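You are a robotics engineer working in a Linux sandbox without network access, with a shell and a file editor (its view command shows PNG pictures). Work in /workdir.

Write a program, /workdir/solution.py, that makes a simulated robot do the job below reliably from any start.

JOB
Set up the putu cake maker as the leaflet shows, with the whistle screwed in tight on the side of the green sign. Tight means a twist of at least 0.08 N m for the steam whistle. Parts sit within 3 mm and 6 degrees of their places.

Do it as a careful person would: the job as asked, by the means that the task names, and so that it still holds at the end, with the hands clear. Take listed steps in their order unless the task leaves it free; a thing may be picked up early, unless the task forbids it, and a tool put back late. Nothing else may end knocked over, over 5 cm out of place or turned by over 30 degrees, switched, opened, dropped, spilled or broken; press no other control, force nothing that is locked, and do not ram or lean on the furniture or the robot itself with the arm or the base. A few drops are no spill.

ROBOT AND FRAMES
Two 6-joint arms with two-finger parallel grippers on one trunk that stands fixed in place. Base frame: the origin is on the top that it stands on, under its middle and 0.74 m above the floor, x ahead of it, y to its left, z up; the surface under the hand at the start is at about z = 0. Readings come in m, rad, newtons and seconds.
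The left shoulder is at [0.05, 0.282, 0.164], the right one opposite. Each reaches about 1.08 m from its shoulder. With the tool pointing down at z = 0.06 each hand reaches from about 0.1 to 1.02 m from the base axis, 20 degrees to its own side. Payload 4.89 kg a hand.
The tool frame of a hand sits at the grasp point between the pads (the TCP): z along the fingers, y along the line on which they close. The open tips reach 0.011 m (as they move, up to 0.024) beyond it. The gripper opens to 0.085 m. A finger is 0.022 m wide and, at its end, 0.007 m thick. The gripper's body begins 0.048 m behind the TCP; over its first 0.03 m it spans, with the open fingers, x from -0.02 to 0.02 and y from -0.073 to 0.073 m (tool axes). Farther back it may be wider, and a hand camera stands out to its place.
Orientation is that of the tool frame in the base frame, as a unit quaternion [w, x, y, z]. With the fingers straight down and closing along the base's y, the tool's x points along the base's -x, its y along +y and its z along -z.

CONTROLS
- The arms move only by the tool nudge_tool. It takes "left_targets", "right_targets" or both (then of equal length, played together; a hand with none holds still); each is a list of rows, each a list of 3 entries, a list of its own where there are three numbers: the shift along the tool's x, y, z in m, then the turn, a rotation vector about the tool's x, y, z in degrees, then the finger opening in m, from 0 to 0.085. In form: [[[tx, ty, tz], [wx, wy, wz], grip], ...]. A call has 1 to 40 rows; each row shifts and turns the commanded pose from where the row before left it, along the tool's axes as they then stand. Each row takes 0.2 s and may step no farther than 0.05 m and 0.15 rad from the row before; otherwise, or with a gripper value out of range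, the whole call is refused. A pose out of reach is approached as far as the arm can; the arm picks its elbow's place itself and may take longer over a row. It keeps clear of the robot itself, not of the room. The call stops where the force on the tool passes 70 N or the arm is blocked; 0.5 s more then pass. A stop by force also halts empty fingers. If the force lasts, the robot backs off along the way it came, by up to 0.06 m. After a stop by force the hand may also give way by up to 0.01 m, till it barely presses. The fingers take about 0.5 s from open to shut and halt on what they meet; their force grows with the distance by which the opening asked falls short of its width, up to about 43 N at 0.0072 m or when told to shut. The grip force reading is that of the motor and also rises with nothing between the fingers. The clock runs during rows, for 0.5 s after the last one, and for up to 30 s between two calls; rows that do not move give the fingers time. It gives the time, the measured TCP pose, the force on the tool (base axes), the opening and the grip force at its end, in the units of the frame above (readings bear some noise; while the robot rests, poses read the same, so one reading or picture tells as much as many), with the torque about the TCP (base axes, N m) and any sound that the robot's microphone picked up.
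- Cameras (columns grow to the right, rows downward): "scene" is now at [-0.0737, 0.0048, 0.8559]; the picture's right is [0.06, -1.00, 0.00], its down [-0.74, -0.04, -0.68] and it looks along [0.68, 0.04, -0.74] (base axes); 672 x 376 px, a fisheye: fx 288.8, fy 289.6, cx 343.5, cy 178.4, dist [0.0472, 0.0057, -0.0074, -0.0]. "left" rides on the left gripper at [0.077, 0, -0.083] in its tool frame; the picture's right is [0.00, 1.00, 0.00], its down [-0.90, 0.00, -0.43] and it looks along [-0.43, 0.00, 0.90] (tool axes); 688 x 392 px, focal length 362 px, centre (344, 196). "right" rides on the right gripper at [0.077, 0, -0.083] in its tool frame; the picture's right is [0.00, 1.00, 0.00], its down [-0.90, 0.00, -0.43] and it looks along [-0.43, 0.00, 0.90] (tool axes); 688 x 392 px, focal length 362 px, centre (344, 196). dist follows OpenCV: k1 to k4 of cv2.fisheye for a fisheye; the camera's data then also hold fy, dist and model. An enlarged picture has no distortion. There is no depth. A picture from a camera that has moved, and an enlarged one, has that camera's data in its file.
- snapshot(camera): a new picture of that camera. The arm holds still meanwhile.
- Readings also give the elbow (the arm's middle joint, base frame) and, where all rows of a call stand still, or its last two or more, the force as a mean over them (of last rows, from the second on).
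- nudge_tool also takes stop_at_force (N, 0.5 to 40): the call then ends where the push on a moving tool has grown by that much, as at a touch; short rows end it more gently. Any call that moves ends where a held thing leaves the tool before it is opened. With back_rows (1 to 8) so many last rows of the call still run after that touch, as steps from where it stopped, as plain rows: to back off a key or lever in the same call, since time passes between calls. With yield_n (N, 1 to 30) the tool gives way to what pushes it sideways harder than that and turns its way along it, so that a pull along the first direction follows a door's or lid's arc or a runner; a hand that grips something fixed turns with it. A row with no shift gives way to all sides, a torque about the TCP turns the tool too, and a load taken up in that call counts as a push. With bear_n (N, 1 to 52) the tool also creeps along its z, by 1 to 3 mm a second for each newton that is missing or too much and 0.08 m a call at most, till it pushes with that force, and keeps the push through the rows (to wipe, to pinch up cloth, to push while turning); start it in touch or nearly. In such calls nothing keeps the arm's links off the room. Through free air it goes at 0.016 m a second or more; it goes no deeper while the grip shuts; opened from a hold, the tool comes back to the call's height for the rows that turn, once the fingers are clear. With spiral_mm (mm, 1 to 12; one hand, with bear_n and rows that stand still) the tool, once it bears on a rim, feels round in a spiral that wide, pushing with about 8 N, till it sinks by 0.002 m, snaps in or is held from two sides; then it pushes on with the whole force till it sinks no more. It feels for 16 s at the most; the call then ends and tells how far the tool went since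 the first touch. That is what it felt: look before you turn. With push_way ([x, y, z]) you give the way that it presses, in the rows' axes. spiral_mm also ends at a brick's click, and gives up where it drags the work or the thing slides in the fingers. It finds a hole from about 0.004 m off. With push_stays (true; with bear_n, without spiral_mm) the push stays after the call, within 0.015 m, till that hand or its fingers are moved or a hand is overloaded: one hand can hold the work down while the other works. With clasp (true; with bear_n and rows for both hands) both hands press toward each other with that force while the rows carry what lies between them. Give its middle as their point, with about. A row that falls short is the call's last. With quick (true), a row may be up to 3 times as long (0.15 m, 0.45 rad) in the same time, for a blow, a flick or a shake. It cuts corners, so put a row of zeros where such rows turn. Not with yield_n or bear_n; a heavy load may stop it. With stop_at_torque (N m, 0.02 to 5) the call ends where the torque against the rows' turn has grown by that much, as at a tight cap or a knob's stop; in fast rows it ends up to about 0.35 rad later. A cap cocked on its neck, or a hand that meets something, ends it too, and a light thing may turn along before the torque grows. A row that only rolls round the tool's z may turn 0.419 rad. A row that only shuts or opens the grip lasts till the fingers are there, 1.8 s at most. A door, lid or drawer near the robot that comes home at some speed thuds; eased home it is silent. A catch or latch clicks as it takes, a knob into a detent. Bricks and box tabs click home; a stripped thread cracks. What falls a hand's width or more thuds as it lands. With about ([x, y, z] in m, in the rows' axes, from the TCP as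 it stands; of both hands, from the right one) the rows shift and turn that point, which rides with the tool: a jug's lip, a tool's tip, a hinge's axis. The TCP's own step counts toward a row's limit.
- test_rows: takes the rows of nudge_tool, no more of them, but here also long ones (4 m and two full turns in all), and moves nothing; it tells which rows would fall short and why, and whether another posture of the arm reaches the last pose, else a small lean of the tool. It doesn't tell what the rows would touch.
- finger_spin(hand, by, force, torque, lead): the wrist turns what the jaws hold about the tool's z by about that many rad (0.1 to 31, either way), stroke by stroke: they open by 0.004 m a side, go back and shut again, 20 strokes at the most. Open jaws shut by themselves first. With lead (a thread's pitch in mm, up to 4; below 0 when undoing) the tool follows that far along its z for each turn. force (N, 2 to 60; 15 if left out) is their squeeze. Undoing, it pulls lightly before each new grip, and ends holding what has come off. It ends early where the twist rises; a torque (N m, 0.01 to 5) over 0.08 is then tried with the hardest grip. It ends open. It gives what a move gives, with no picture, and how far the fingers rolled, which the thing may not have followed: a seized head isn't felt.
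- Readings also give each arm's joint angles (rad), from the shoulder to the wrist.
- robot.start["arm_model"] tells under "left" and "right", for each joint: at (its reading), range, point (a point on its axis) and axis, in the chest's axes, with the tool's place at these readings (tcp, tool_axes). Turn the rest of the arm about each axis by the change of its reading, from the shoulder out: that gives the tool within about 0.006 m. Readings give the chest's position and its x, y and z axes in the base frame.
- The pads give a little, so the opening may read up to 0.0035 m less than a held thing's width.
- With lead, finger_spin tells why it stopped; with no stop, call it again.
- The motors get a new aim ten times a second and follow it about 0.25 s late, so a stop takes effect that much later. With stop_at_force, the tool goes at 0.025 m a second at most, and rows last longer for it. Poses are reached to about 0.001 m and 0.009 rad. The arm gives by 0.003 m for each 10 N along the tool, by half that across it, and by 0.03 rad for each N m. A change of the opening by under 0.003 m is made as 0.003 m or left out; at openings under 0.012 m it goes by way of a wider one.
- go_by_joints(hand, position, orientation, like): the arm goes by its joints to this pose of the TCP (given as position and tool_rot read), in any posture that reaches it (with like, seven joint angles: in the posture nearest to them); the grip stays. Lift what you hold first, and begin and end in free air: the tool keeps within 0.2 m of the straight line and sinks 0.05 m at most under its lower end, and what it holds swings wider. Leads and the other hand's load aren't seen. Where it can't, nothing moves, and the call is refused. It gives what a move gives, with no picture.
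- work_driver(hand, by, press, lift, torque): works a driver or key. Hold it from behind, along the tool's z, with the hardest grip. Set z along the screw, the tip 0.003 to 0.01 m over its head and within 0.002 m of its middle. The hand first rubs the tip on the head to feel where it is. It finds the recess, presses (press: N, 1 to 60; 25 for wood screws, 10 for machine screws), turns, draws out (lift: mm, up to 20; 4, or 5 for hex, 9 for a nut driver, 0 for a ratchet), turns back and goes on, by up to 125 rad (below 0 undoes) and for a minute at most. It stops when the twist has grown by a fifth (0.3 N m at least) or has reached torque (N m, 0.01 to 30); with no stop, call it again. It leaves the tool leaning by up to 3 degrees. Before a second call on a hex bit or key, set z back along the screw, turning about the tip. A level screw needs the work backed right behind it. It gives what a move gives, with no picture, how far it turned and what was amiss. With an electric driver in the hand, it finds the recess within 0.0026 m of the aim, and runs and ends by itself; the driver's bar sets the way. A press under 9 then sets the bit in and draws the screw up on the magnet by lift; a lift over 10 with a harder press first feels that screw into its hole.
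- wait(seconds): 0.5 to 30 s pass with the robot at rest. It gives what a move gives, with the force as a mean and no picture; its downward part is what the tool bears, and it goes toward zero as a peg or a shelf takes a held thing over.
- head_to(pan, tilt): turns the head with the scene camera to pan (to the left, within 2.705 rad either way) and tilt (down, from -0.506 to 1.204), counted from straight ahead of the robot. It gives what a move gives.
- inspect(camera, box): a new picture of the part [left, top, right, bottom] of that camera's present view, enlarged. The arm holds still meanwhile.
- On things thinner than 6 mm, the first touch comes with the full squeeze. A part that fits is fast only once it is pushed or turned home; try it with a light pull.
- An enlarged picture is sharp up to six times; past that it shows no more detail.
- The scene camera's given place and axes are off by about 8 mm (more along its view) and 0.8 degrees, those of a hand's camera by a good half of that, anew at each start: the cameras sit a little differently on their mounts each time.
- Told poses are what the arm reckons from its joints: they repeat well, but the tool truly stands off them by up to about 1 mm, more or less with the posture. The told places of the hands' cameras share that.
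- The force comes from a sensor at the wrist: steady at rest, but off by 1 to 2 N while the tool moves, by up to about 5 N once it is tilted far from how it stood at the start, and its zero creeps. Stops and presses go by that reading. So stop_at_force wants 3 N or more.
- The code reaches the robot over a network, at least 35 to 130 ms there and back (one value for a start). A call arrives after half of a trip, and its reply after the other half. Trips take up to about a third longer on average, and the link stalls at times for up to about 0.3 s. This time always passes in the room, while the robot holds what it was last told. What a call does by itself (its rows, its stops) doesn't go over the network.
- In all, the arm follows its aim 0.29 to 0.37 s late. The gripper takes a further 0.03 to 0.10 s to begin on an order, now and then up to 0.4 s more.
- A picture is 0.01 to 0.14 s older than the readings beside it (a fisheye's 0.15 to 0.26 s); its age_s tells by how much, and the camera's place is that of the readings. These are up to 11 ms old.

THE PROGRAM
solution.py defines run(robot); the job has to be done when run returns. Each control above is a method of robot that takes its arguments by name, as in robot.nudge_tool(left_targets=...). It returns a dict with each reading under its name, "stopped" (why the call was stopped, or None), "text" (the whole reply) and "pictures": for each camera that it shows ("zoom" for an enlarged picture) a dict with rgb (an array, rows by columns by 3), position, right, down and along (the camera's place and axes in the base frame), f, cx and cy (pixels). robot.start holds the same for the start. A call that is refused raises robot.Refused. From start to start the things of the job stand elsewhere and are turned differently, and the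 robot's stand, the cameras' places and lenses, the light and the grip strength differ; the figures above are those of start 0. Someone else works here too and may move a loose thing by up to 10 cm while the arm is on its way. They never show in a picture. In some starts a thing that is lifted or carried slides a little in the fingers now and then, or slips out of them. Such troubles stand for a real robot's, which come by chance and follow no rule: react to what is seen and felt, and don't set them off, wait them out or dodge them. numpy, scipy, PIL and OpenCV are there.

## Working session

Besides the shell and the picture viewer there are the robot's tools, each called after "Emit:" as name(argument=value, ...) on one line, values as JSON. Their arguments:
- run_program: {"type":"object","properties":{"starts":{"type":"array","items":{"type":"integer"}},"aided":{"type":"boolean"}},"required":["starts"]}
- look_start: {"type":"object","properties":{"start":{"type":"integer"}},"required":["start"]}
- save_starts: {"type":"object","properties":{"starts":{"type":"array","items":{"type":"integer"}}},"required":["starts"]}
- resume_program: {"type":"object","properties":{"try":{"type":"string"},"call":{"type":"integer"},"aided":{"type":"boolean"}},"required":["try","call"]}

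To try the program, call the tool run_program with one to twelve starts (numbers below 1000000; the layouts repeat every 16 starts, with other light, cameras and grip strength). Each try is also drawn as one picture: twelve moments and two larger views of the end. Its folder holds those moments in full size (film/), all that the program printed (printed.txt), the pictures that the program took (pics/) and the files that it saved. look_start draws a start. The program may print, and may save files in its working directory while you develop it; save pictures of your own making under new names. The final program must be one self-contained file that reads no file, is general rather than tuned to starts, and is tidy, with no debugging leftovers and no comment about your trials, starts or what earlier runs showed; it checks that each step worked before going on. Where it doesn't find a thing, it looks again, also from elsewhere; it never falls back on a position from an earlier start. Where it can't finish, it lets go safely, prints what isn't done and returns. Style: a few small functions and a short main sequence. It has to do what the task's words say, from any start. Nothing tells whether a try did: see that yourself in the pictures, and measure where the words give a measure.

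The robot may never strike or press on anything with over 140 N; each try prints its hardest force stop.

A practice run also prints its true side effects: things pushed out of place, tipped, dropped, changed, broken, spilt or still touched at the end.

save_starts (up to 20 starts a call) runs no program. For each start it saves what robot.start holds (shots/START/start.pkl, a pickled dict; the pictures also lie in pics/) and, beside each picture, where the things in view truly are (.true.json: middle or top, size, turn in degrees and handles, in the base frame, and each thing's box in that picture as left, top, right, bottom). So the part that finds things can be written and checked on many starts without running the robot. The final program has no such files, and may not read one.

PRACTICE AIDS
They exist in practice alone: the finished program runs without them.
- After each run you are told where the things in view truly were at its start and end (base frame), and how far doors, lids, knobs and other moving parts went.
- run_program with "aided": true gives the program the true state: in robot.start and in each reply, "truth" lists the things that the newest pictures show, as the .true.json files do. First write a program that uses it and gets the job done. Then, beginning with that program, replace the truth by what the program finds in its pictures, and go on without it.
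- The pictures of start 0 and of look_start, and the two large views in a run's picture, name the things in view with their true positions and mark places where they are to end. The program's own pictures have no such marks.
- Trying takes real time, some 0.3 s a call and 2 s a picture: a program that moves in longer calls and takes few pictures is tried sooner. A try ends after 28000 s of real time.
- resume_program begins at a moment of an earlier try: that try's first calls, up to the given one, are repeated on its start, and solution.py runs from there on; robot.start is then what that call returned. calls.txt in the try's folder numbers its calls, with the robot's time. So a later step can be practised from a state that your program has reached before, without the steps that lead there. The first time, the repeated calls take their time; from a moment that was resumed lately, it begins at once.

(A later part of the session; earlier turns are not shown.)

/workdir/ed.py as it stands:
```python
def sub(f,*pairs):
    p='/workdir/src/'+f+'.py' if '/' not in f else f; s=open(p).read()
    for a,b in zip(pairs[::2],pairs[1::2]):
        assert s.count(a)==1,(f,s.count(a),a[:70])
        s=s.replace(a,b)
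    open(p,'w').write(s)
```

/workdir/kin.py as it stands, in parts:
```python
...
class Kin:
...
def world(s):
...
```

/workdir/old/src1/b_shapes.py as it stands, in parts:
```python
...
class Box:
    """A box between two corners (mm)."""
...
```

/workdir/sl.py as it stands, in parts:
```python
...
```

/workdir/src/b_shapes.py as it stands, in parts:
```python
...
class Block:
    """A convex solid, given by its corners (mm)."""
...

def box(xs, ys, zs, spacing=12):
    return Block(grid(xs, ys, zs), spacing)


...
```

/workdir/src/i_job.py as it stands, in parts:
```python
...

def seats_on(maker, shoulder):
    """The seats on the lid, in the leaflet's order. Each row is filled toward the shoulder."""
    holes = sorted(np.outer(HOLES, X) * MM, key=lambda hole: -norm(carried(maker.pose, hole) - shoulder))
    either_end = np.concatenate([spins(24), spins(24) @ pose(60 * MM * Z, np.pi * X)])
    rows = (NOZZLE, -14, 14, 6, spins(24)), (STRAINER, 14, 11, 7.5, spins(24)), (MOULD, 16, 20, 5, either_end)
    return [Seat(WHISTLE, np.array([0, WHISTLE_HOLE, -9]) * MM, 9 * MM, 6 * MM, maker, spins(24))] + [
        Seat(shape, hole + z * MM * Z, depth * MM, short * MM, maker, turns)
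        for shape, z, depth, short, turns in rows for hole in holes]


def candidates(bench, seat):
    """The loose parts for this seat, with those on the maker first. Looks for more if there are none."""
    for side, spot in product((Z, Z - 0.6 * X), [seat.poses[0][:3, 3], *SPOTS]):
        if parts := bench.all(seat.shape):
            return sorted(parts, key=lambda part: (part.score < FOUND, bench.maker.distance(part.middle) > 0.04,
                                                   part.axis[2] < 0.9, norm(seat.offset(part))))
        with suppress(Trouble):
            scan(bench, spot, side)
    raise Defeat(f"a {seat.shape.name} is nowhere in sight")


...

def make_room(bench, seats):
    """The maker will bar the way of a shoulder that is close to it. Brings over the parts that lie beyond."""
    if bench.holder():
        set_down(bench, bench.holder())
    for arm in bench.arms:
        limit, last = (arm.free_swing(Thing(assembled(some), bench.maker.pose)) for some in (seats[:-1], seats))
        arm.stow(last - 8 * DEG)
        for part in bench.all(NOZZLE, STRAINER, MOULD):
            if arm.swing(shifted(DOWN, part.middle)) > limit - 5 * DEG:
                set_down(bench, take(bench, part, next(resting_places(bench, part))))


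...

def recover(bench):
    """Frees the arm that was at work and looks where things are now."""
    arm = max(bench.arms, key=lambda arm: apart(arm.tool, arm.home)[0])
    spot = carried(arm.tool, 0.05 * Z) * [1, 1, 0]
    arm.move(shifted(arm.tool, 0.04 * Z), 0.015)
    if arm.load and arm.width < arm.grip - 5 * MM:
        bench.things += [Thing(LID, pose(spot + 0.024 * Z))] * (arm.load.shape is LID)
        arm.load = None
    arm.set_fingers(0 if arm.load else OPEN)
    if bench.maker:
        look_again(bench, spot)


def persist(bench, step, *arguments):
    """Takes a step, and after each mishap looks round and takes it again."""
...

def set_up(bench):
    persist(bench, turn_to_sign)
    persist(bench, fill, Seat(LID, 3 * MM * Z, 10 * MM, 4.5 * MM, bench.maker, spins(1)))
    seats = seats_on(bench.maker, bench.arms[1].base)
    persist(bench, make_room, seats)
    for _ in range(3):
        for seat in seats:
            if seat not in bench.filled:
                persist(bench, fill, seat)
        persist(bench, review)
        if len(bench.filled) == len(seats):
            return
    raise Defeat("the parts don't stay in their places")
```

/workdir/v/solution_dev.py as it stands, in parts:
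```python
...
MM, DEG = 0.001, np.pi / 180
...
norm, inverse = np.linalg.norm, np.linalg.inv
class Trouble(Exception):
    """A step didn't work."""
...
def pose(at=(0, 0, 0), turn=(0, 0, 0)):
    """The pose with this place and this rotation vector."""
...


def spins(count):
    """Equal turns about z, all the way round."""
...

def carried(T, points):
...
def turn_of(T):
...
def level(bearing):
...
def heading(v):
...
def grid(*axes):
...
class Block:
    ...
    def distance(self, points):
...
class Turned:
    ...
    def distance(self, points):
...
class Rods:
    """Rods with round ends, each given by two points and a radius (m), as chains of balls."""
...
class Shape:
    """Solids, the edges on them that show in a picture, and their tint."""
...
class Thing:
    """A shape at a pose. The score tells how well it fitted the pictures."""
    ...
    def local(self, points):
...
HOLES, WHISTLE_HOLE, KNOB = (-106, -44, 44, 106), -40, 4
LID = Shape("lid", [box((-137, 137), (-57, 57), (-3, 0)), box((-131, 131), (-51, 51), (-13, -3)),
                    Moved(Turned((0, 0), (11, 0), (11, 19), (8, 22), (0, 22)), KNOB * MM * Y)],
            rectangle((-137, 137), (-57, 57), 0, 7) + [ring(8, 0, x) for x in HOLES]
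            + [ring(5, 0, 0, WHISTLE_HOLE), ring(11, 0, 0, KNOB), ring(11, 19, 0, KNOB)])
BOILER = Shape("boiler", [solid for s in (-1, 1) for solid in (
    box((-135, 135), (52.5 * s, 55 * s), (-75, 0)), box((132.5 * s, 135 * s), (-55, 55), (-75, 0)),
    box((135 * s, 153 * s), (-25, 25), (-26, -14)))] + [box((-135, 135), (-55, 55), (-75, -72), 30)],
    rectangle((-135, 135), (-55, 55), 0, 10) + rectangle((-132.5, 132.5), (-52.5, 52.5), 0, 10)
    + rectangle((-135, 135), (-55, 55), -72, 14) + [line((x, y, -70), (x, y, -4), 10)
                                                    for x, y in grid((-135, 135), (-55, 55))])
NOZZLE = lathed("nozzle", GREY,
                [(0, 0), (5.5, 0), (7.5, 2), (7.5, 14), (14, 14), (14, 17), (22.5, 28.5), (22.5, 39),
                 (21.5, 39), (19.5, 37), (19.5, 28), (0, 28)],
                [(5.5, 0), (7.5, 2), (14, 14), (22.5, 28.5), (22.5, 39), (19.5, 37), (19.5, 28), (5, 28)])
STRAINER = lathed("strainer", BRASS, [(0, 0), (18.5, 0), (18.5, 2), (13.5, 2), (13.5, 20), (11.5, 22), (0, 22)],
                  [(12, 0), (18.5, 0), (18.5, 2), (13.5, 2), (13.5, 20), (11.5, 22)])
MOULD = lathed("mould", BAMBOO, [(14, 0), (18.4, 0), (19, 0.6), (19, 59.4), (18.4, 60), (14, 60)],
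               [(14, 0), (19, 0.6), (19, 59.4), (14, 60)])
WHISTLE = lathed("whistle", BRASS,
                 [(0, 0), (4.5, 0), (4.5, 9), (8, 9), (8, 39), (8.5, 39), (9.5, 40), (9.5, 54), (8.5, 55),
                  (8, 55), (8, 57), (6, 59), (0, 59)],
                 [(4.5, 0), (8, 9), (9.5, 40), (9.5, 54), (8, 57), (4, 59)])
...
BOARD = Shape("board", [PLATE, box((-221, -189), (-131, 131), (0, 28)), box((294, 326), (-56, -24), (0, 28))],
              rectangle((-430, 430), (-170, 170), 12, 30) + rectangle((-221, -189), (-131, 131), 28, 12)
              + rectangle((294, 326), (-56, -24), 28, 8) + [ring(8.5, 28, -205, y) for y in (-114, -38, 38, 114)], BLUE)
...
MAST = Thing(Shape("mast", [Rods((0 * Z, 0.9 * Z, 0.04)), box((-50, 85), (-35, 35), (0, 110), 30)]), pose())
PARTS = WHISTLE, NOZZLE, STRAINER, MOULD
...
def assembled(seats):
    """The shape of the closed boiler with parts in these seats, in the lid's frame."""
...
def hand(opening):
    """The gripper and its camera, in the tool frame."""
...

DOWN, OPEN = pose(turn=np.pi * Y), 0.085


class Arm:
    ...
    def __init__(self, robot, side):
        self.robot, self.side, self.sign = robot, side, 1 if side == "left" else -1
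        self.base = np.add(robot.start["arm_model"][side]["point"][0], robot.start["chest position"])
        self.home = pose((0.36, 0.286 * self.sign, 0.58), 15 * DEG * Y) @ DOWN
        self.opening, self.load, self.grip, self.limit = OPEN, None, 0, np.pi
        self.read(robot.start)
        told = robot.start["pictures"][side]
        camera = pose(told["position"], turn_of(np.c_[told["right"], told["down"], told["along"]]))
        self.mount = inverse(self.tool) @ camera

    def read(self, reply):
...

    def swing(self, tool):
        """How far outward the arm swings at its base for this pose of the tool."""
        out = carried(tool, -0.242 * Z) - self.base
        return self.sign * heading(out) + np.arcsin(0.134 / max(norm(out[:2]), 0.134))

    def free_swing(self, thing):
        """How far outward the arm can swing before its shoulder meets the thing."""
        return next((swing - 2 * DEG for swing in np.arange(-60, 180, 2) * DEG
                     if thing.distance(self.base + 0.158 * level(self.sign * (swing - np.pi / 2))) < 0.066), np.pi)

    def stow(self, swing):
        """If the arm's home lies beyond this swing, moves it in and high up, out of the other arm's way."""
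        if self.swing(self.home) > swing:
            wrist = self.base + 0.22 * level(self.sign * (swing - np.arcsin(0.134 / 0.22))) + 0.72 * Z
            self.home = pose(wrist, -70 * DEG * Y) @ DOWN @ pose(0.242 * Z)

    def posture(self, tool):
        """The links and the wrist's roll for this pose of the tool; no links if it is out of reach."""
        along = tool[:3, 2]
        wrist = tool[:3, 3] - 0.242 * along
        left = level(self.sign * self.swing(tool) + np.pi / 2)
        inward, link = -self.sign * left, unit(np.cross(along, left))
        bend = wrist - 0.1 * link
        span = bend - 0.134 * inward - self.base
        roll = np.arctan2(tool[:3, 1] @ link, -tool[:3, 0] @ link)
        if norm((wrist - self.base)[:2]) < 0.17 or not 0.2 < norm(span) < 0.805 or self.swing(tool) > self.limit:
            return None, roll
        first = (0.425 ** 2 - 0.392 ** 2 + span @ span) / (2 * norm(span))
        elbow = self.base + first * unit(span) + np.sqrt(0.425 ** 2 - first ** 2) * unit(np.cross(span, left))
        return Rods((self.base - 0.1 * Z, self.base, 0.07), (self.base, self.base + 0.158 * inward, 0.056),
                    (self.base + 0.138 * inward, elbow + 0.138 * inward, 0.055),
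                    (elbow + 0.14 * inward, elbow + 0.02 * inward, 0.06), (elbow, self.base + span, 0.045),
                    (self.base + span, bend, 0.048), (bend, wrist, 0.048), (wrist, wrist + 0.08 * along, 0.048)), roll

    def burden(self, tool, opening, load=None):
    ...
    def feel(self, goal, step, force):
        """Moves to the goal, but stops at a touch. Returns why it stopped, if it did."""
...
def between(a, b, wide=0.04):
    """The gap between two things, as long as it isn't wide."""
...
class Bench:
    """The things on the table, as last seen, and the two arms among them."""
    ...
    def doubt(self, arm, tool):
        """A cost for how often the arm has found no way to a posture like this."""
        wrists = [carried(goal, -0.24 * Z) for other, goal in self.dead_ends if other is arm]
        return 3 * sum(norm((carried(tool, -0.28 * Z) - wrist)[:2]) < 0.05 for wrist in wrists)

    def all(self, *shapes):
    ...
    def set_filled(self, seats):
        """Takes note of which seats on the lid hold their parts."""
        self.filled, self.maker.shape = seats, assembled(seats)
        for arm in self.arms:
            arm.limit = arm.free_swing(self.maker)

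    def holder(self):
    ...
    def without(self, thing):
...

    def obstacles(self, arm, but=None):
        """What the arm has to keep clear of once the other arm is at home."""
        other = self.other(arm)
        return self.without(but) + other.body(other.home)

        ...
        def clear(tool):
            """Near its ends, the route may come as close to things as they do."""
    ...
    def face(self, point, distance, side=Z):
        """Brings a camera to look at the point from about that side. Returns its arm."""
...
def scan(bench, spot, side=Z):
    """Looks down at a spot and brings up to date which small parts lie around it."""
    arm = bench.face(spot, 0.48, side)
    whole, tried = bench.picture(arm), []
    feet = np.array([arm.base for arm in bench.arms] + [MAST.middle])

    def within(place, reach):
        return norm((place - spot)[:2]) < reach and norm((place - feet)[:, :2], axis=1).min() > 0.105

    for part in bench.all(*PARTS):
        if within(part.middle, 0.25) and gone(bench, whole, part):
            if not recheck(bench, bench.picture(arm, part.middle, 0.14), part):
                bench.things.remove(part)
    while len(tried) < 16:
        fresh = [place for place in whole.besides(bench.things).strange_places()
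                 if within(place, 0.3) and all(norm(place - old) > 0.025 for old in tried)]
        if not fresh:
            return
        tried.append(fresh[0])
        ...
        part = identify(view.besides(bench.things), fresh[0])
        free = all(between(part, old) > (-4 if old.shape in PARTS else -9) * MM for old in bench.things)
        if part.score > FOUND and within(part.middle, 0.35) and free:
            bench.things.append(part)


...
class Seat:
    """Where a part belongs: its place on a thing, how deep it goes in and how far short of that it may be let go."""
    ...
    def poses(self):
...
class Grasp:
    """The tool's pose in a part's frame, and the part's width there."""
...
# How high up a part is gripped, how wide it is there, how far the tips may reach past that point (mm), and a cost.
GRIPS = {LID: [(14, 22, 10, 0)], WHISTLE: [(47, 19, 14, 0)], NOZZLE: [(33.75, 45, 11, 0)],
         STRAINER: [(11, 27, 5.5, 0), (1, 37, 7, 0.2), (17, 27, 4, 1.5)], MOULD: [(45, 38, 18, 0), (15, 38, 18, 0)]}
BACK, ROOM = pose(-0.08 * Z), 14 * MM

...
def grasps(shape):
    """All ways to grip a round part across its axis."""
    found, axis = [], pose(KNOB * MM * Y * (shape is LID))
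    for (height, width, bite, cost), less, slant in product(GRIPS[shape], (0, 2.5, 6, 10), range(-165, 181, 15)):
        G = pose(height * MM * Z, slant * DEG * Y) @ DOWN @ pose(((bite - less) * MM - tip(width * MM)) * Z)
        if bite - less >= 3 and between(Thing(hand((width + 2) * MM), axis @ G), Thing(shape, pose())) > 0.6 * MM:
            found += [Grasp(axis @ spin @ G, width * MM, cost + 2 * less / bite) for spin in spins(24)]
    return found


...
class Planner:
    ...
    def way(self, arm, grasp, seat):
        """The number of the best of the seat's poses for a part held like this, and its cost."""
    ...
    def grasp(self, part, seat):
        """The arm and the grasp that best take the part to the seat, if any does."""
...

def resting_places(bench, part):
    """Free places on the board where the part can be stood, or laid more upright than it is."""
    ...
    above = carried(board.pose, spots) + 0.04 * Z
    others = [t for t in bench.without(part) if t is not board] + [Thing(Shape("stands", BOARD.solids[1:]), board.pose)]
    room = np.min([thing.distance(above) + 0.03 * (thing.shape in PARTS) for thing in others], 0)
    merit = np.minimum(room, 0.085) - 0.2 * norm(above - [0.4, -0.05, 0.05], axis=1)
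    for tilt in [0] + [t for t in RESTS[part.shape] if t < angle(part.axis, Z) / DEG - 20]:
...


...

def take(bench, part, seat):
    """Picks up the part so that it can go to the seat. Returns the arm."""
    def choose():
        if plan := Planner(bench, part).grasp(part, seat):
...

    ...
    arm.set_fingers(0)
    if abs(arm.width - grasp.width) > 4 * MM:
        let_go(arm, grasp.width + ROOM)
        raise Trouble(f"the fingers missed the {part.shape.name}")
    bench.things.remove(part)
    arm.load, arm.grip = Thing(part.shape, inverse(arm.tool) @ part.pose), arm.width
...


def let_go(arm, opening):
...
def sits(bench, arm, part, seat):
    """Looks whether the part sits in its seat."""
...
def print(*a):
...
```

```bash
cd /workdir && grep -n -A22 "== review" runs/023_start15/log.txt | cut -c1-200 | head -50; export OMP_NUM_THREADS=1; python3 t2.py >/dev/null
```

```text
219:c322 t666 p76 ======== review
220-c325 t669 p77 recheck True maker [ 198.5 -189.    89.4] tilt 0 yaw 138.7 score 0.42 moved [-0.   0.6 -0.5] 0.4 deg err [ 0.5  1.  -0.1] (true tilt 0)
221-c325 t669 p77 recheck True mould [ 231.7 -218.3  133.3] tilt 0 yaw 138.7 score 0.74 moved [ 0.2  0.1 -3.8] 0.3 deg err [ 0.7 -0.3 -2.7] (true tilt 0)
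222-c325 t669 p77 sits True [ 0.2 -0.2 -3.1] 0.2 deg
223-c328 t673 p78 recheck True maker [ 199.1 -189.2   88.2] tilt 1 yaw 138.6 score 0.56 moved [ 0.6 -0.3 -1.2] 0.6 deg err [ 1.   0.8 -1.3] (true tilt 0)
224-c328 t673 p78 identify [ 286. -266.  106.] -> mould [ 261.8 -234.3  136.4] tilt 1 yaw -0.0 score 0.00 err [-16.2  24.7   0.4] (true tilt 0)
225-c328 t673 p78 recheck False mould [ 278.1 -259.   136.5] tilt 0 yaw 138.7 score 0.09 moved [0. 0. 0.] 0.0 deg err [0.1 0.  0.5] (true tilt 0)
226-c328 t673 p78 sits False [0.  0.2 0. ] 0.6 deg
227-c331 t677 p79 recheck True maker [ 198.6 -189.5   88.4] tilt 0 yaw 139.1 score 0.47 moved [-0.5 -0.3  0.2] 0.5 deg err [ 0.6  0.5 -1.1] (true tilt 0)
228-c331 t677 p79 recheck True mould [ 165.2 -160.   134.7] tilt 0 yaw 139.1 score 0.70 moved [-0.7  0.1  0. ] 0.9 deg err [ 0.2  0.  -1.3] (true tilt 0)
229-c331 t677 p79 sits True [ 0.2  0.6 -0.4] 0.5 deg
230-c334 t680 p80 recheck True maker [ 198.5 -188.5   86.2] tilt 0 yaw 139.4 score 0.42 moved [-0.1  1.  -2.2] 0.5 deg err [ 0.5  1.5 -3.3] (true tilt 0)
231-c334 t680 p80 recheck True mould [ 118.2 -119.8  133.5] tilt 1 yaw 139.1 score 0.63 moved [ 0.2 -0.  -1.3] 0.7 deg err [ 0.2  0.2 -2.5] (true tilt 0)
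232-c334 t680 p80 sits True [ 0.2 -0.3  0.5] 1.0 deg
233-c337 t683 p81 recheck True maker [ 199.5 -188.9   87.2] tilt 1 yaw 139.0 score 0.44 moved [ 0.9 -0.4  1. ] 1.1 deg err [ 1.4  1.  -2.3] (true tilt 0)
234-c337 t683 p81 identify [ 282. -260.  101.] -> strainer [ 249.  -263.3  112.4] tilt 1 yaw -0.0 score 0.00 err [-29.   -4.3  -2.6] (true tilt 0)
235-c337 t683 p81 recheck False strainer [ 279.  -257.4  112.5] tilt 0 yaw 139.4 score 0.00 moved [0. 0. 0.] 0.0 deg err [ 1.   1.6 -2.5] (true tilt 0)
236-c337 t683 p81 sits False [-0.1  1.2 -1.4] 1.0 deg
237-c340 t686 p82 recheck True maker [ 199.  -189.3   87. ] tilt 1 yaw 138.8 score 0.51 moved [-0.5 -0.4 -0.1] 0.5 deg err [ 0.9  0.6 -2.5] (true tilt 0)
238-c340 t686 p82 identify [ 284. -262.   75.] -> nozzle [ 283.2 -262.8   86.9] tilt 6 yaw 0.2 score 0.18 err [ 5.2 -3.8 -9.1] (true tilt 0)
239-c340 t686 p82 recheck False nozzle [ 279.3 -258.4   94.4] tilt 1 yaw 139.0 score 0.18 moved [0. 0. 0.] 0.0 deg err [ 1.3  0.6 -1.6] (true tilt 0)
240-c340 t686 p82 sits False [0.7 0.6 0.2] 0.5 deg
241-c340 t686 p82 ======== fill nozzle
```

View /workdir/v/layouts.png

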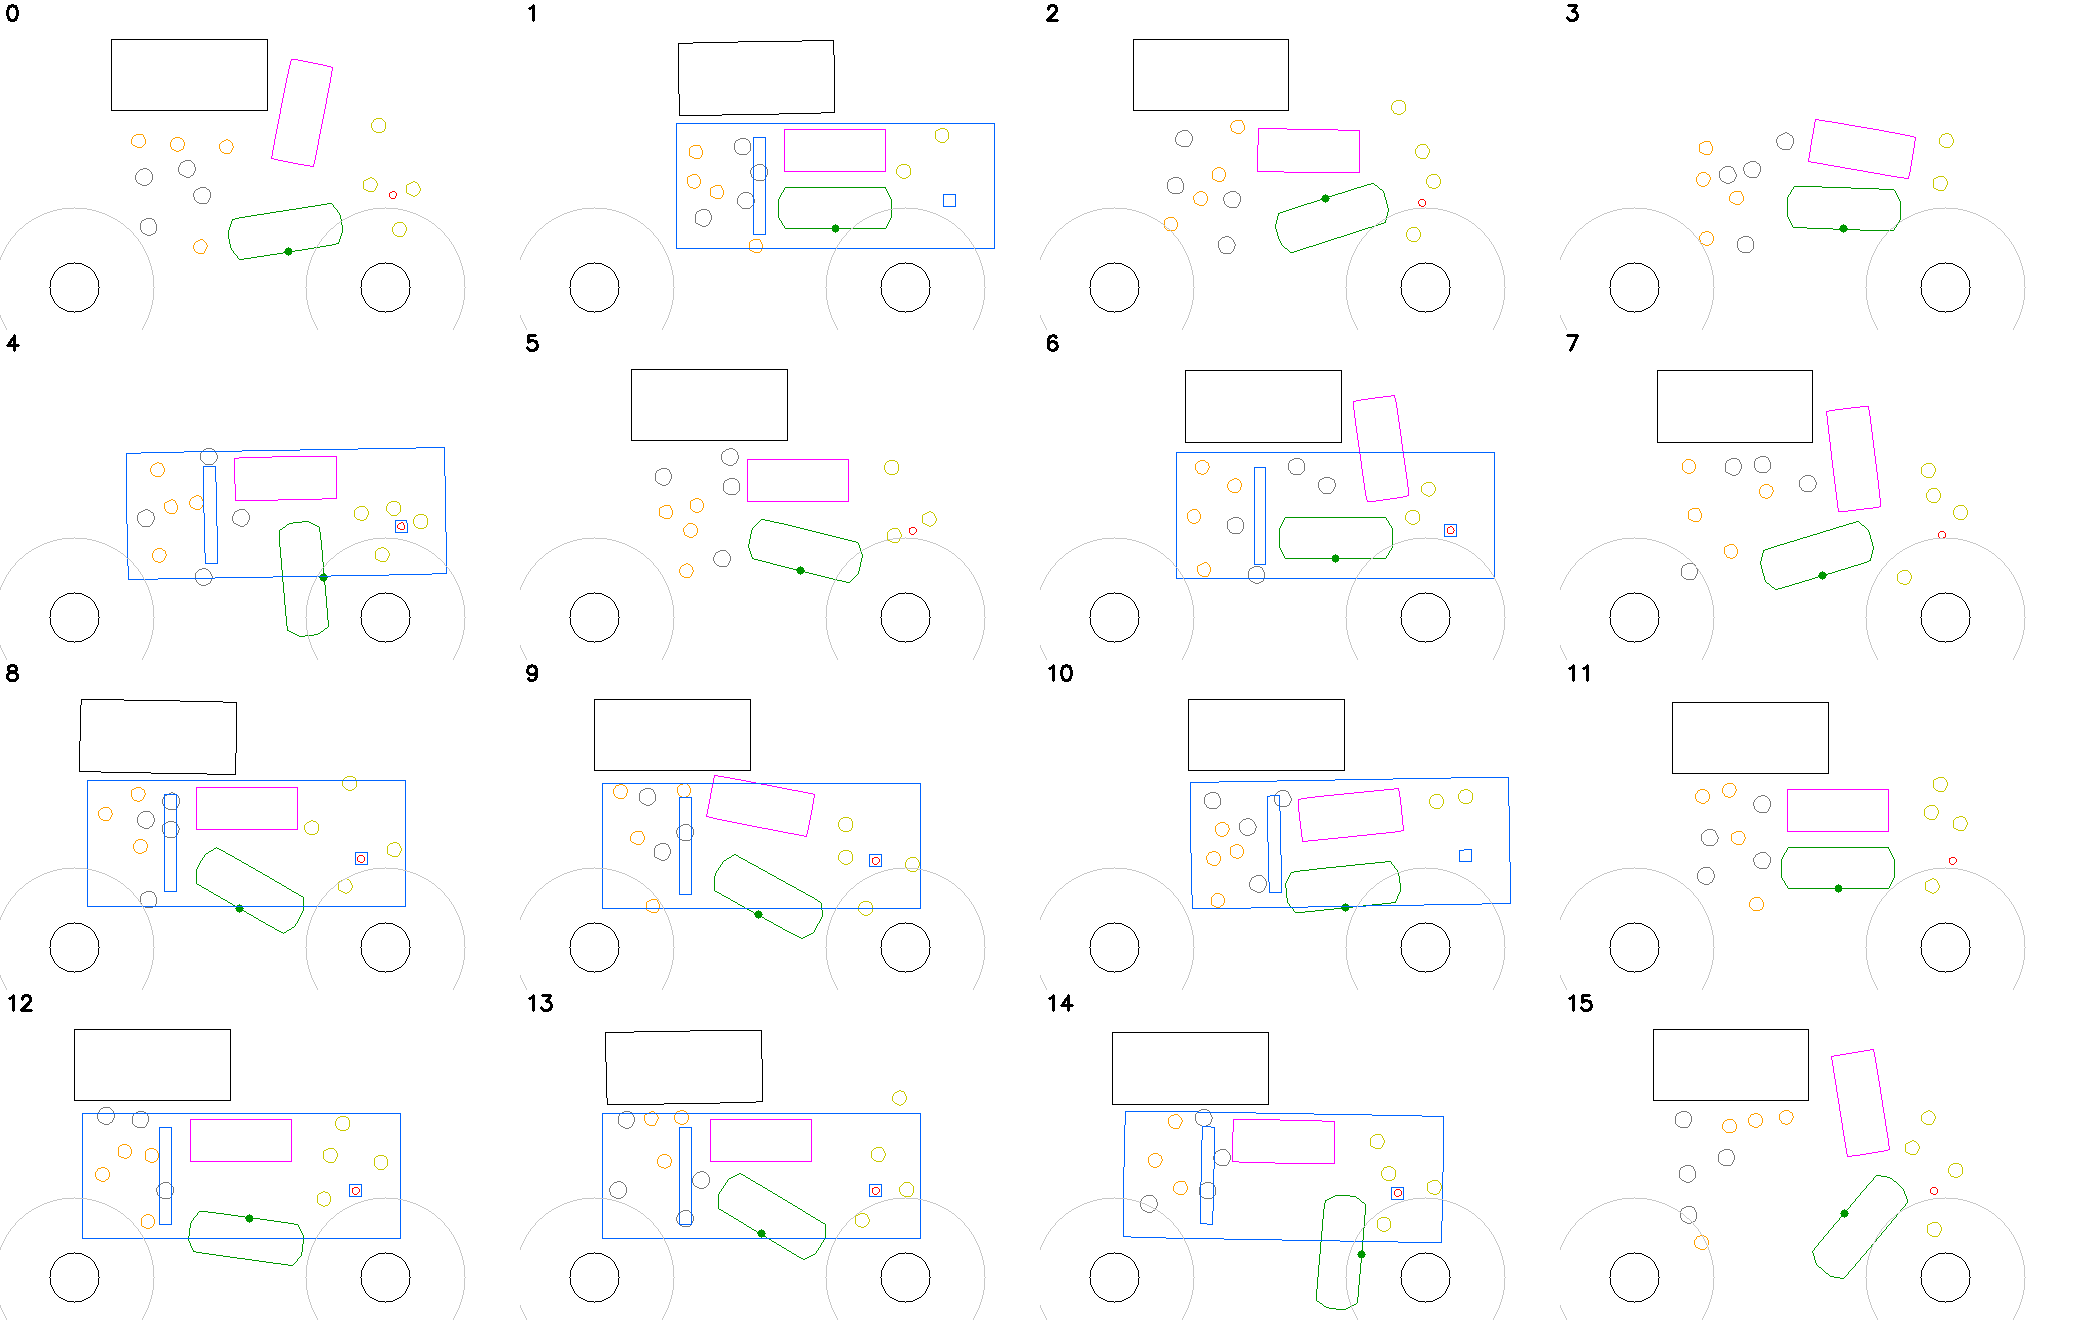

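```bash
cd /workdir && grep -n -m1 -B8 -A14 "no clear way" runs/023_start4/log.txt | cut -c1-200; echo; tail -8 runs/023_start4/log.txt | cut -c1-200; echo ----; grep -n -m1 -B6 -A26 "no clear way" runs/023_start14/log.txt | cut -c1-200
```

```text
181-c303 t586 p69 put strainer  [-44.   0.  14.] [-0.9 -0.7  5.5]
182-c304 t586 p70 recheck True maker [ 159.2 -197.    74.1] tilt 5 yaw 3.1 score 0.50 moved [-0.1 -0.2  0. ] 0.4 deg err [-0.3  0.2 -1.4] (true tilt 5)
183-c304 t586 p70 recheck True strainer [ 111.5 -198.8  110.3] tilt 5 yaw 3.1 score 0.48 moved [ 0.2  1.  -4.5] 1.3 deg err [-0.5  0.2  0.3] (true tilt 5)
184-c304 t586 p70 sits True [-0.7  0.2  0.9] 1.3 deg
185-c304 t586 p70 ======== fill strainer
186-c307 t593 p71 recheck True strainer [459.7 195.9  23. ] tilt 0 yaw -0.0 score 0.68 moved [ 0.1 -0.8 -0.1] 0.7 deg err [-0.3 -0.1  0. ] (true tilt 0)
187-c309 t597 p71 reached left lean 0 grasp [-0.   0.  29.4] slant 0 w 0.027
188-c311 t600 p71 took strainer grip 26.8 -> 26.8
189:c311 t600 p71 put raised the left arm has no clear way
190-c311 t600 p71 fill raised the left arm has no clear way
191-c311 t600 p71 ## Mishap: the left arm has no clear way.
192-c321 t616 p73 scanned [460. 196.   0.] mmmm
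193-c321 t616 p73 ======== fill strainer
194-c323 t622 p73 put raised the left arm has no clear way
195-c323 t622 p73 fill raised the left arm has no clear way
196-c323 t622 p73 ## Mishap: the left arm has no clear way.
197-c332 t633 p76 identify [ 306. -470.   13.] -> strainer [ 314.2 -465.1   24.3] tilt 8 yaw -0.4 score 0.07 err [  53.2 -274.1  -98.7] (true tilt 5)
198-c333 t633 p77 identify [465.  48.  13.] -> mould [438.4  48.3  32.4] tilt 85 yaw -1.1 score 0.22 err [-22.6  97.3  -9.6] (true tilt 0)
199-c334 t633 p78 identify [269.  46.  13.] -> strainer [278.8  49.6  24.1] tilt 2 yaw 0.0 score 0.05 err [ 17.8 240.6 -98.9] (true tilt 5)
200-c334 t633 p78 scanned [ 418. -214.    0.] mmmm
201-c334 t633 p78 ======== fill strainer
202-c336 t644 p78 put raised the left arm has no clear way
203-c336 t644 p78 fill raised the left arm has no clear way

c390 t758 p94 ======== fill strainer
c392 t765 p94 put raised the left arm has no clear way
c392 t765 p94 fill raised the left arm has no clear way
c392 t765 p94 ## Mishap: the left arm has no clear way.
c401 t781 p97 identify [ 308. -468.   13.] -> strainer [ 313.8 -464.1   23.8] tilt 13 yaw -0.8 score 0.10 err [  52.8 -274.1  -99.2] (true tilt 5)
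c402 t781 p98 identify [468.  48.  13.] -> mould [450.3  36.3  34.7] tilt 10 yaw -0.0 score 0.09 err [-10.7  85.3  -7.3] (true tilt 0)
c402 t781 p98 scanned [ 420. -215.    0.] mmmm
c402 t781 p98 ## Not done: the left arm has no clear way. On the lid so far: ['whistle', 'nozzle', 'nozzle', 'nozzle', 'nozzle', 'strainer', 'strainer', 'strainer'].
----
124-c233 t563 p55 recheck True nozzle [ 166.9 -196.4   95.2] tilt 3 yaw -169.9 score 0.63 moved [-0.8 -0.3 -0.5] 0.8 deg err [-1.1 -0.4 -0.8] (true tilt 4)
125-c233 t563 p55 sits True [-0.4 -0.3 -0.3] 0.8 deg
126-c233 t563 p55 ======== fill nozzle
127-c236 t573 p56 recheck True nozzle [492.2 178.3  27.9] tilt 61 yaw -0.0 score 0.63 moved [ 1.  -0.  -0.8] 0.3 deg err [ 0.2 -0.7  0.9] (true tilt 62)
128-c238 t577 p56 reached right lean 16 grasp [-7.7  0.  41.5] slant 45 w 0.045
129-c240 t581 p56 took nozzle grip 44.5 -> 44.5
130:c240 t581 p56 put raised the right arm has no clear way
131-c240 t581 p56 fill raised the right arm has no clear way
132-c240 t581 p56 ## Mishap: the right arm has no clear way.
133-c251 t596 p59 identify [272. 179.  13.] -> nozzle [295.7 168.8  32.1] tilt 1 yaw 0.0 score 0.53 err [-0.3 -0.2 -1.9] (true tilt 0)
134-c251 t596 p59 scanned [493. 179.   0.] mmmmssss
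135-c251 t596 p59 ======== fill nozzle
136-c256 t608 p60 recheck True maker [ 125.5 -193.    73.7] tilt 4 yaw -4.8 score 0.71 moved [ 0.6 -0.7  0.6] 0.5 deg err [ 0.1 -1.   0.2] (true tilt 4)
137-c256 t608 p60 load nozzle [  16.  -183.2  134.4] tilt 4 yaw -5.0 score 0.56 slid [ 0.  -0.4  0.2] 0.1 deg err [-0.  -0.2  0.4] (true tilt 4)
138-c259 t616 p60    feel went [  1.5  -0.2 -17.8] short of goal [-0.6  0.3  5.3] [ 0.  -1.4 -0.8]
139-c261 t619 p60 put nozzle  [-106.   -0.  -14.] [-0.2  0.4  0.3]
140-c262 t619 p61 recheck True maker [ 126.8 -192.8   73.8] tilt 4 yaw -4.8 score 0.54 moved [1.3 0.1 0.1] 0.1 deg err [ 1.5 -0.8  0.3] (true tilt 4)
141-c262 t619 p61 recheck True nozzle [  19.2 -183.9   85.7] tilt 4 yaw -4.8 score 0.57 moved [ 0.6 -0.2 -0.2] 0.4 deg err [ 1.2 -0.9 -0.3] (true tilt 4)
142-c262 t619 p61 sits True [-0.9  0.1 -0.1] 0.2 deg
143-c262 t619 p61 ======== fill nozzle
144-c266 t625 p63 identify [ 292. -350.   13.] -> strainer [ 281.7 -344.4   32.4] tilt 40 yaw 22.6 score 0.12 err [ -21.3 -586.4    9.4] (true tilt 0)
145-c267 t625 p64 identify [-79.  57.  13.] -> nozzle [-107.7   34.8   32.2] tilt 5 yaw -0.0 score 0.20 err [-125.7  217.8  -53.8] (true tilt 4)
146-c268 t625 p65 identify [ -90. -262.   13.] -> nozzle [-103.3 -245.7   32.6] tilt 1 yaw -0.0 score 0.04 err [-121.3  -62.7  -53.4] (true tilt 4)
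147-c268 t625 p65 scanned [  83. -189.   71.] mmmmssss
148-c272 t636 p67 identify [ 286. -351.   13.] -> mould [ 300.5 -343.4   31.5] tilt 103 yaw 1.7 score 0.30 err [-149.5 -246.4  -10.5] (true tilt 0)
149-c272 t636 p67 scanned [ 200. -150.    0.] mmmmssss
150-c278 t646 p69 recheck True strainer [155.5 288.6  14.5] tilt 38 yaw -179.9 score 0.52 moved [0.1 0.6 1.4] 2.3 deg err [-3.5  0.6 -5.5] (true tilt 38)
151-c279 t646 p70 identify [299. 157.  13.] -> nozzle [292.  166.7  29.3] tilt 11 yaw -0.5 score 0.44 err [-4.  -2.3 -4.7] (true tilt 0)
152-c279 t646 p70 scanned [380. 220.   0.] mmmmssss
153-c284 t659 p71 scanned [ 380. -400.    0.] mmmmssss
154-c288 t666 p73 identify [ 286. -352.   13.] -> mould [ 277.6 -341.2   31. ] tilt 99 yaw 177.8 score 0.15 err [-172.4 -244.2  -11. ] (true tilt 0)
155-c289 t666 p74 identify [458. 162.  13.] -> mould [433.  164.   31.3] tilt 90 yaw -175.5 score 0.09 err [ 61.  139.  -10.7] (true tilt 0)
156-c289 t666 p74 scanned [ 420. -100.    0.] mmmmssss
```

```bash
cd /workdir && export OMP_NUM_THREADS=1 && python3 sl.py 023_start15 2 0.7 77 78 79 80
```

```text
(no output)
```

View /workdir/v/a.png

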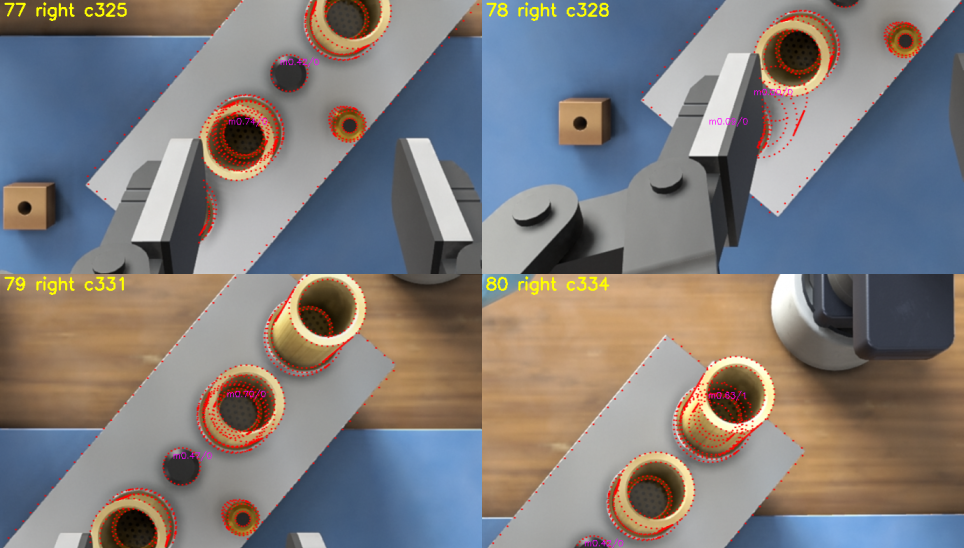

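```bash
cd /workdir && cp -r src old/src_ctx5 && cat > e1.py <<'E'
from ed import sub
sub('d_arm',
'''        self.opening, self.load, self.grip, self.limit = OPEN, None, 0, np.pi
''','''        self.opening, self.load, self.grip = OPEN, None, 0
''',
'''    def swing(self, tool):
        """How far outward the arm swings at its base for this pose of the tool."""
        out = carried(tool, -0.242 * Z) - self.base
        return self.sign * heading(out) + np.arcsin(0.134 / max(norm(out[:2]), 0.134))

    def free_swing(self, thing):
        """How far outward the arm can swing before its shoulder meets the thing."""
        return next((swing - 2 * DEG for swing in np.arange(-60, 180, 2) * DEG
                     if thing.distance(self.base + 0.158 * level(self.sign * (swing - np.pi / 2))) < 0.066), np.pi)

    def stow(self, swing):
        """If the arm's home lies beyond this swing, moves it in and high up, out of the other arm's way."""
        if self.swing(self.home) > swing:
            wrist = self.base + 0.22 * level(self.sign * (swing - np.arcsin(0.134 / 0.22))) + 0.72 * Z
            self.home = pose(wrist, -70 * DEG * Y) @ DOWN @ pose(0.242 * Z)

''','',
'''        left = level(self.sign * self.swing(tool) + np.pi / 2)
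''','''        out = (wrist - self.base)[:2]
        left = level(heading(out) + self.sign * np.arcsin(0.134 / max(norm(out), 0.134)) + np.pi / 2)
''',
'''        if norm((wrist - self.base)[:2]) < 0.17 or not 0.2 < norm(span) < 0.805 or self.swing(tool) > self.limit:
''','''        if norm(out) < 0.17 or not 0.2 < norm(span) < 0.805:
''',
'''        return Rods((self.base - 0.1 * Z, self.base, 0.07), (self.base, self.base + 0.158 * inward, 0.056),
                    (self.base + 0.138 * inward, elbow + 0.138 * inward, 0.055),
                    (elbow + 0.14 * inward, elbow + 0.02 * inward, 0.06), (elbow, self.base + span, 0.045),
                    (self.base + span, bend, 0.048), (bend, wrist, 0.048), (wrist, wrist + 0.08 * along, 0.048)), roll
''','''        shoulder = self.base + SHOULDER * inward
        return Rods((self.base - 0.1 * Z, self.base, 0.07), (self.base, shoulder, 0.06),
                    (shoulder, elbow + SHOULDER * inward, 0.08), (elbow + SHOULDER * inward, elbow, 0.07),
                    (elbow, self.base + span, 0.055), (self.base + span, bend, 0.053), (bend, wrist, 0.053),
                    (wrist, wrist + 0.08 * along, 0.05)), roll
''',
'DOWN, OPEN = pose(turn=np.pi * Y), 0.085\n','DOWN, OPEN, SHOULDER = pose(turn=np.pi * Y), 0.085, 0.138\n')
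sub('e_bench',
'''        for arm in self.arms:
            arm.limit = arm.free_swing(self.maker)
''','',
'''        return 3 * sum(norm((carried(tool, -0.28 * Z) - wrist)[:2]) < 0.05 for wrist in wrists)
''','''        count = sum(norm((carried(tool, -0.28 * Z) - wrist)[:2]) < 0.05 for wrist in wrists)
        return 3 * count if count < 2 else np.inf
''',
'''    def obstacles(self, arm, but=None):
''','''    def on_board(self, but):
        """The other things, with only the stands of the board."""
        stands = Shape("stands", BOARD.solids[1:])
        return [Thing(stands, thing.pose) if thing.shape is BOARD else thing for thing in self.without(but)]

    def obstacles(self, arm, but=None):
''')
sub('f_survey',
'''        free = all(between(part, old) > (-4 if old.shape in PARTS else -9) * MM for old in bench.things)
''','''        solid = [thing for thing in bench.things if thing.shape is not BOARD or part.axis[2] < 0.9]
        free = all(between(part, thing) > (-4 if thing.shape in PARTS else -9) * MM for thing in solid)
''')
sub('g_plan',
'''GRIPS = {LID: [(14, 22, 10, 0)], WHISTLE: [(47, 19, 14, 0)], NOZZLE: [(33.75, 45, 11, 0)],
         STRAINER: [(11, 27, 5.5, 0), (1, 37, 7, 0.2), (17, 27, 4, 1.5)], MOULD: [(45, 38, 18, 0), (15, 38, 18, 0)]}
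''','''GRIPS = {BOILER: [(-12, 2.5, 10, 0)], LID: [(14, 22, 10, 0)], WHISTLE: [(47, 19, 14, 0)], NOZZLE: [(33.75, 45, 11, 0)],
         STRAINER: [(11, 27, 5.5, 0), (1, 37, 7, 0.2), (17, 27, 4, 1.5)], MOULD: [(45, 38, 18, 0), (15, 38, 18, 0)]}
''',
'''    """All ways to grip a round part across its axis."""
    found, axis = [], pose(KNOB * MM * Y * (shape is LID))
''','''    """All ways to grip a round part across its axis, the lid by its knob and the boiler by a long wall."""
    walls = [turn @ pose(53.75 * MM * Y) @ spin for turn, spin in product(spins(2), repeat=2)]
    found, frames = [], {BOILER: walls, LID: pose(KNOB * MM * Y) @ spins(24)}.get(shape, spins(24))
''',
'''        if bite - less >= 3 and between(Thing(hand((width + 2) * MM), axis @ G), Thing(shape, pose())) > 0.6 * MM:
            found += [Grasp(axis @ spin @ G, width * MM, cost + 2 * less / bite) for spin in spins(24)]
''','''        if bite - less >= 3 and between(Thing(hand((width + 2) * MM), frames[0] @ G), Thing(shape, pose())) > 0.6 * MM:
            found += [Grasp(frame @ G, width * MM, cost + 2 * less / bite) for frame in frames]
''',
'''    others = [t for t in bench.without(part) if t is not board] + [Thing(Shape("stands", BOARD.solids[1:]), board.pose)]
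    room = np.min([thing.distance(above) + 0.03 * (thing.shape in PARTS) for thing in others], 0)
''','''    room = np.min([thing.distance(above) + 0.03 * (thing.shape in PARTS) for thing in bench.on_board(part)], 0)
''',
'''def resting_places(''','''def seats_on(maker):
    """The seats on the lid, in the leaflet's order."""
    either_end = np.concatenate([spins(24), spins(24) @ pose(60 * MM * Z, np.pi * X)])
    rows = (NOZZLE, -14, 14, 6, spins(24)), (STRAINER, 14, 11, 7.5, spins(24)), (MOULD, 16, 20, 5, either_end)
    return [Seat(WHISTLE, np.array([0, WHISTLE_HOLE, -9]) * MM, 9 * MM, 6 * MM, maker, spins(24))] + [
        Seat(shape, np.array([x, 0, z]) * MM, depth * MM, short * MM, maker, turns)
        for shape, z, depth, short, turns in rows for x in HOLES]


def roomy_place(bench, boiler):
    """The nearest place to drag the boiler to where it is well on the board and no shoulder can meet the maker."""
    def gaps(shape, frame, points):
        near = points[norm(points - frame[:3, 3], axis=1) < 0.35]
        return Thing(shape, frame).distance(near - shifts[..., None, :]).min(-1, initial=1)

    board, = bench.all(BOARD)
    flat = pose([*boiler.pose[:2, 3], 87 * MM], heading(boiler.pose[:3, 0]) * Z)
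    shifts = spins(36)[:, None, :3, 0] * np.arange(0, 0.16, 5 * MM)[:, None]
    sweeps = np.concatenate([arm.base + SHOULDER * spins(72)[:, :3, 0] for arm in bench.arms])
    shoulders = np.min([gaps(assembled(seats_on(boiler)), T @ pose(3 * MM * Z), sweeps) for T in flat @ spins(2)], 0)
    room = np.min([gaps(BOILER, flat, thing.skin) for thing in bench.on_board(boiler) + [MAST]], 0)
    places = board.local(flat[:3, 3] + shifts)
    costs = norm(shifts, axis=-1) + sum(weight * np.maximum(lack, 0) for weight, lack in (
        (20, 0.092 - shoulders), (5, np.abs(places[..., 1]) - 0.135), (1, 0.025 - room)))
    costs[np.minimum.accumulate(room, 1) < min(10 * MM, room[0, 0] - MM)] = np.inf
    turn = pose(turn=turn_of(inverse(board.pose) @ flat))
    return Seat(BOILER, places.reshape(-1, 3)[costs.argmin()], 0, 0, board, turn[None])


def resting_places(''')
sub('h_steps',
'''def take(bench, part, seat):
    """Picks up the part so that it can go to the seat. Returns the arm."""
''','''def grip(bench, part, seat):
    """Grips the part so that it can go to the seat. Returns the arm."""
''',
'''    if abs(arm.width - grasp.width) > 4 * MM:
        let_go(arm, grasp.width + ROOM)
        raise Trouble(f"the fingers missed the {part.shape.name}")
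''','''    if abs(arm.width - grasp.width) > min(4 * MM, 0.6 * grasp.width):
        let_go(arm, grasp.width + ROOM)
        raise Trouble(f"the fingers missed the {part.shape.name}")
    return arm


def take(bench, part, seat):
    """Picks up the part so that it can go to the seat. Returns the arm."""
    arm = grip(bench, part, seat)
''')
s=open('src/i_job.py').read()
a=s.index('def seats_on'); b=s.index('def candidates'); s=s[:a]+s[b:]
a=s.index('def make_room'); b=s.index('def recover')
s=s[:a]+'''def make_room(bench):
    """If the boiler stands near a shoulder or on the board's edge, drags it clear."""
    boiler, seat = bench.maker, roomy_place(bench, bench.maker)
    if norm(seat.poses[0][:2, 3] - boiler.pose[:2, 3]) > 7 * MM:
        arm = grip(bench, boiler, seat)
        hold = inverse(arm.tool) @ boiler.pose
        stopped = arm.feel(seat.poses[0] @ inverse(hold), 0.008, 20)
        boiler.pose = arm.tool @ hold
        let_go(arm, 0.02)
        if stopped:
            raise Trouble("the boiler doesn't slide")


def review(bench):
    """Looks at each mould once more, and reopens its seat if it has left it."""
    for seat in [seat for seat in bench.filled if seat.shape is MOULD]:
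        mould, others = Thing(MOULD, seat.poses[0]), [other for other in bench.filled if other is not seat]
        arm = bench.face(mould.middle, 0.28)
        bench.set_filled(others)
        bench.set_filled(others + [seat] * sits(bench, arm, mould, seat))


'''+s[b:]
open('src/i_job.py','w').write(s)
sub('y_run' if 'def set_up' in open('src/y_run.py').read() else 'i_job',
'''    persist(bench, turn_to_sign)
''','''    persist(bench, make_room)
    persist(bench, turn_to_sign)
''',
'''    seats = seats_on(bench.maker, bench.arms[1].base)
    persist(bench, make_room, seats)
''','''    seats = seats_on(bench.maker)
''')
E
python3 e1.py && cat src/y_run.py && cat > t21.py <<'E'
from kin import *
for s in range(16):
    r=Kin(s); b=Bench(r); b.things=world(s); bo,=b.all(BOILER); t0=time.time()
    seat=roomy_place(b,bo); d=(seat.poses[0]-bo.pose)[:3,3]
    m=Thing(assembled(seats_on(bo)),seat.poses[0]@pose(3*MM*Z))
    sw=b.arms[1].base+SHOULDER*spins(72)[:,:3,0]
    print(s,(d*1e3).round(),'%.0f'%(norm(d)*1e3),'shoulder %.0f'%(m.distance(sw).min()*1e3),'edge %.0f'%(170-abs(seat.place[1])*1e3),'room',sorted((round(between(Thing(BOILER,seat.poses[0]),t)*1e3),t.shape.name) for t in b.on_board(bo))[0],'cpu %.1f'%(time.time()-t0))
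E
export OMP_NUM_THREADS=1; python3 t21.py
```

```text
def run(robot):
    bench = Bench(robot)
    try:
        persist(bench, get_ready)
        persist(bench, survey)
        set_up(bench)
        print("The putu cake maker is set up.")
    except Defeat as reason:
        print(f"Not done: {reason}. On the lid so far: {[seat.shape.name for seat in bench.filled]}.")
    for arm in bench.arms:
        with suppress(Trouble):
            if arm.load:
                set_down(bench, arm)
        with suppress(Trouble):
            bench.park(arm)
0 [89. 32. -0.] 95 shoulder 96 edge 121 room (11, 'lid') cpu 2.2
1 [ 5.  0. -0.] 5 shoulder 74 edge 115 room (34, 'mould') cpu 2.7
2 [17. 47. -0.] 50 shoulder 94 edge 86 room (11, 'lid') cpu 2.0
3 [33. 56. -0.] 65 shoulder 93 edge 127 room (13, 'lid') cpu 2.0
4 [14. 79.  1.] 80 shoulder 93 edge 4 room (10, 'nozzle') cpu 1.7
5 [33. 56. -0.] 65 shoulder 91 edge 94 room (10, 'stands') cpu 2.1
6 [ 0.  0. -0.] 0 shoulder 74 edge 110 room (36, 'stands') cpu 1.8
7 [ 9.  5. -0.] 10 shoulder 93 edge 57 room (-13, 'stands') cpu 1.7
8 [ 0.  0. -0.] 0 shoulder 104 edge 43 room (39, 'lid') cpu 2.1
9 [ 5.  0. -0.] 5 shoulder 103 edge 38 room (40, 'leaflet') cpu 2.6
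10 [25.  0. -1.] 25 shoulder 74 edge 76 room (28, 'stands') cpu 2.8
11 [33. 12. -0.] 35 shoulder 85 edge 128 room (10, 'lid') cpu 2.1
12 [35.  0. -0.] 35 shoulder 101 edge 37 room (40, 'leaflet') cpu 1.7
13 [ 0.  0. -0.] 0 shoulder 104 edge 61 room (22, 'lid') cpu 2.0
14 [69. 58.  3.] 90 shoulder 102 edge 34 room (34, 'lid') cpu 1.4
15 [22. 13. -0.] 25 shoulder 93 edge 40 room (32, 'lid') cpu 1.3
```

```bash
cd /workdir && cat > e2.py <<'E'
from ed import sub
import re
sub('b_shapes',
'''def box(xs, ys, zs, spacing=12):
    return Block(grid(xs, ys, zs), spacing)
''','''class Box(Block):
    """A block with square corners, given by its ranges in x, y and z (mm)."""

    def __init__(self, xs, ys, zs, spacing=12):
        super().__init__(grid(xs, ys, zs), spacing)

    def distance(self, points):
        heights = self.heights(points)
        return norm(np.maximum(heights, 0), axis=-1) + np.minimum(heights.max(-1), 0)
''')
s=open('src/b_shapes.py').read(); s=re.sub(r'\bbox\(','Box(',s); open('src/b_shapes.py','w').write(s)
E
python3 e2.py; grep -n "box(" src/*; export OMP_NUM_THREADS=1; python3 t21.py
```

```text
0 [23.  9. -0.] 25 shoulder 93 edge 55 room (40, 'leaflet') cpu 2.9
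1 [19. 23. -0.] 30 shoulder 92 edge 129 room (24, 'lid') cpu 3.9
2 [ 0.  0. -0.] 0 shoulder 100 edge 69 room (38, 'lid') cpu 3.0
3 [ 0.  0. -0.] 0 shoulder 101 edge 94 room (37, 'lid') cpu 3.1
4 [50. 42.  1.] 65 shoulder 93 edge 39 room (30, 'lid') cpu 3.1
5 [19. 16. -0.] 25 shoulder 96 edge 80 room (27, 'lid') cpu 3.8
6 [ 5.  0. -0.] 5 shoulder 94 edge 115 room (37, 'lid') cpu 3.6
7 [ 0.  0. -0.] 0 shoulder 136 edge 48 room (-11, 'stands') cpu 3.1
8 [ 0.  0. -0.] 0 shoulder 135 edge 43 room (40, 'leaflet') cpu 3.6
9 [ 5.  0. -0.] 5 shoulder 136 edge 38 room (40, 'leaflet') cpu 3.4
10 [49.  9. -1.] 50 shoulder 92 edge 101 room (21, 'stands') cpu 3.5
11 [ 0.  0. -0.] 0 shoulder 111 edge 95 room (30, 'nozzle') cpu 3.5
12 [35.  0. -0.] 35 shoulder 140 edge 37 room (40, 'leaflet') cpu 3.0
13 [ 0.  0. -0.] 0 shoulder 135 edge 61 room (30, 'lid') cpu 3.2
14 [69. 12.  3.] 70 shoulder 93 edge 35 room (35, 'lid') cpu 1.8
15 [20.  0. -0.] 20 shoulder 111 edge 38 room (40, 'leaflet') cpu 2.0
```

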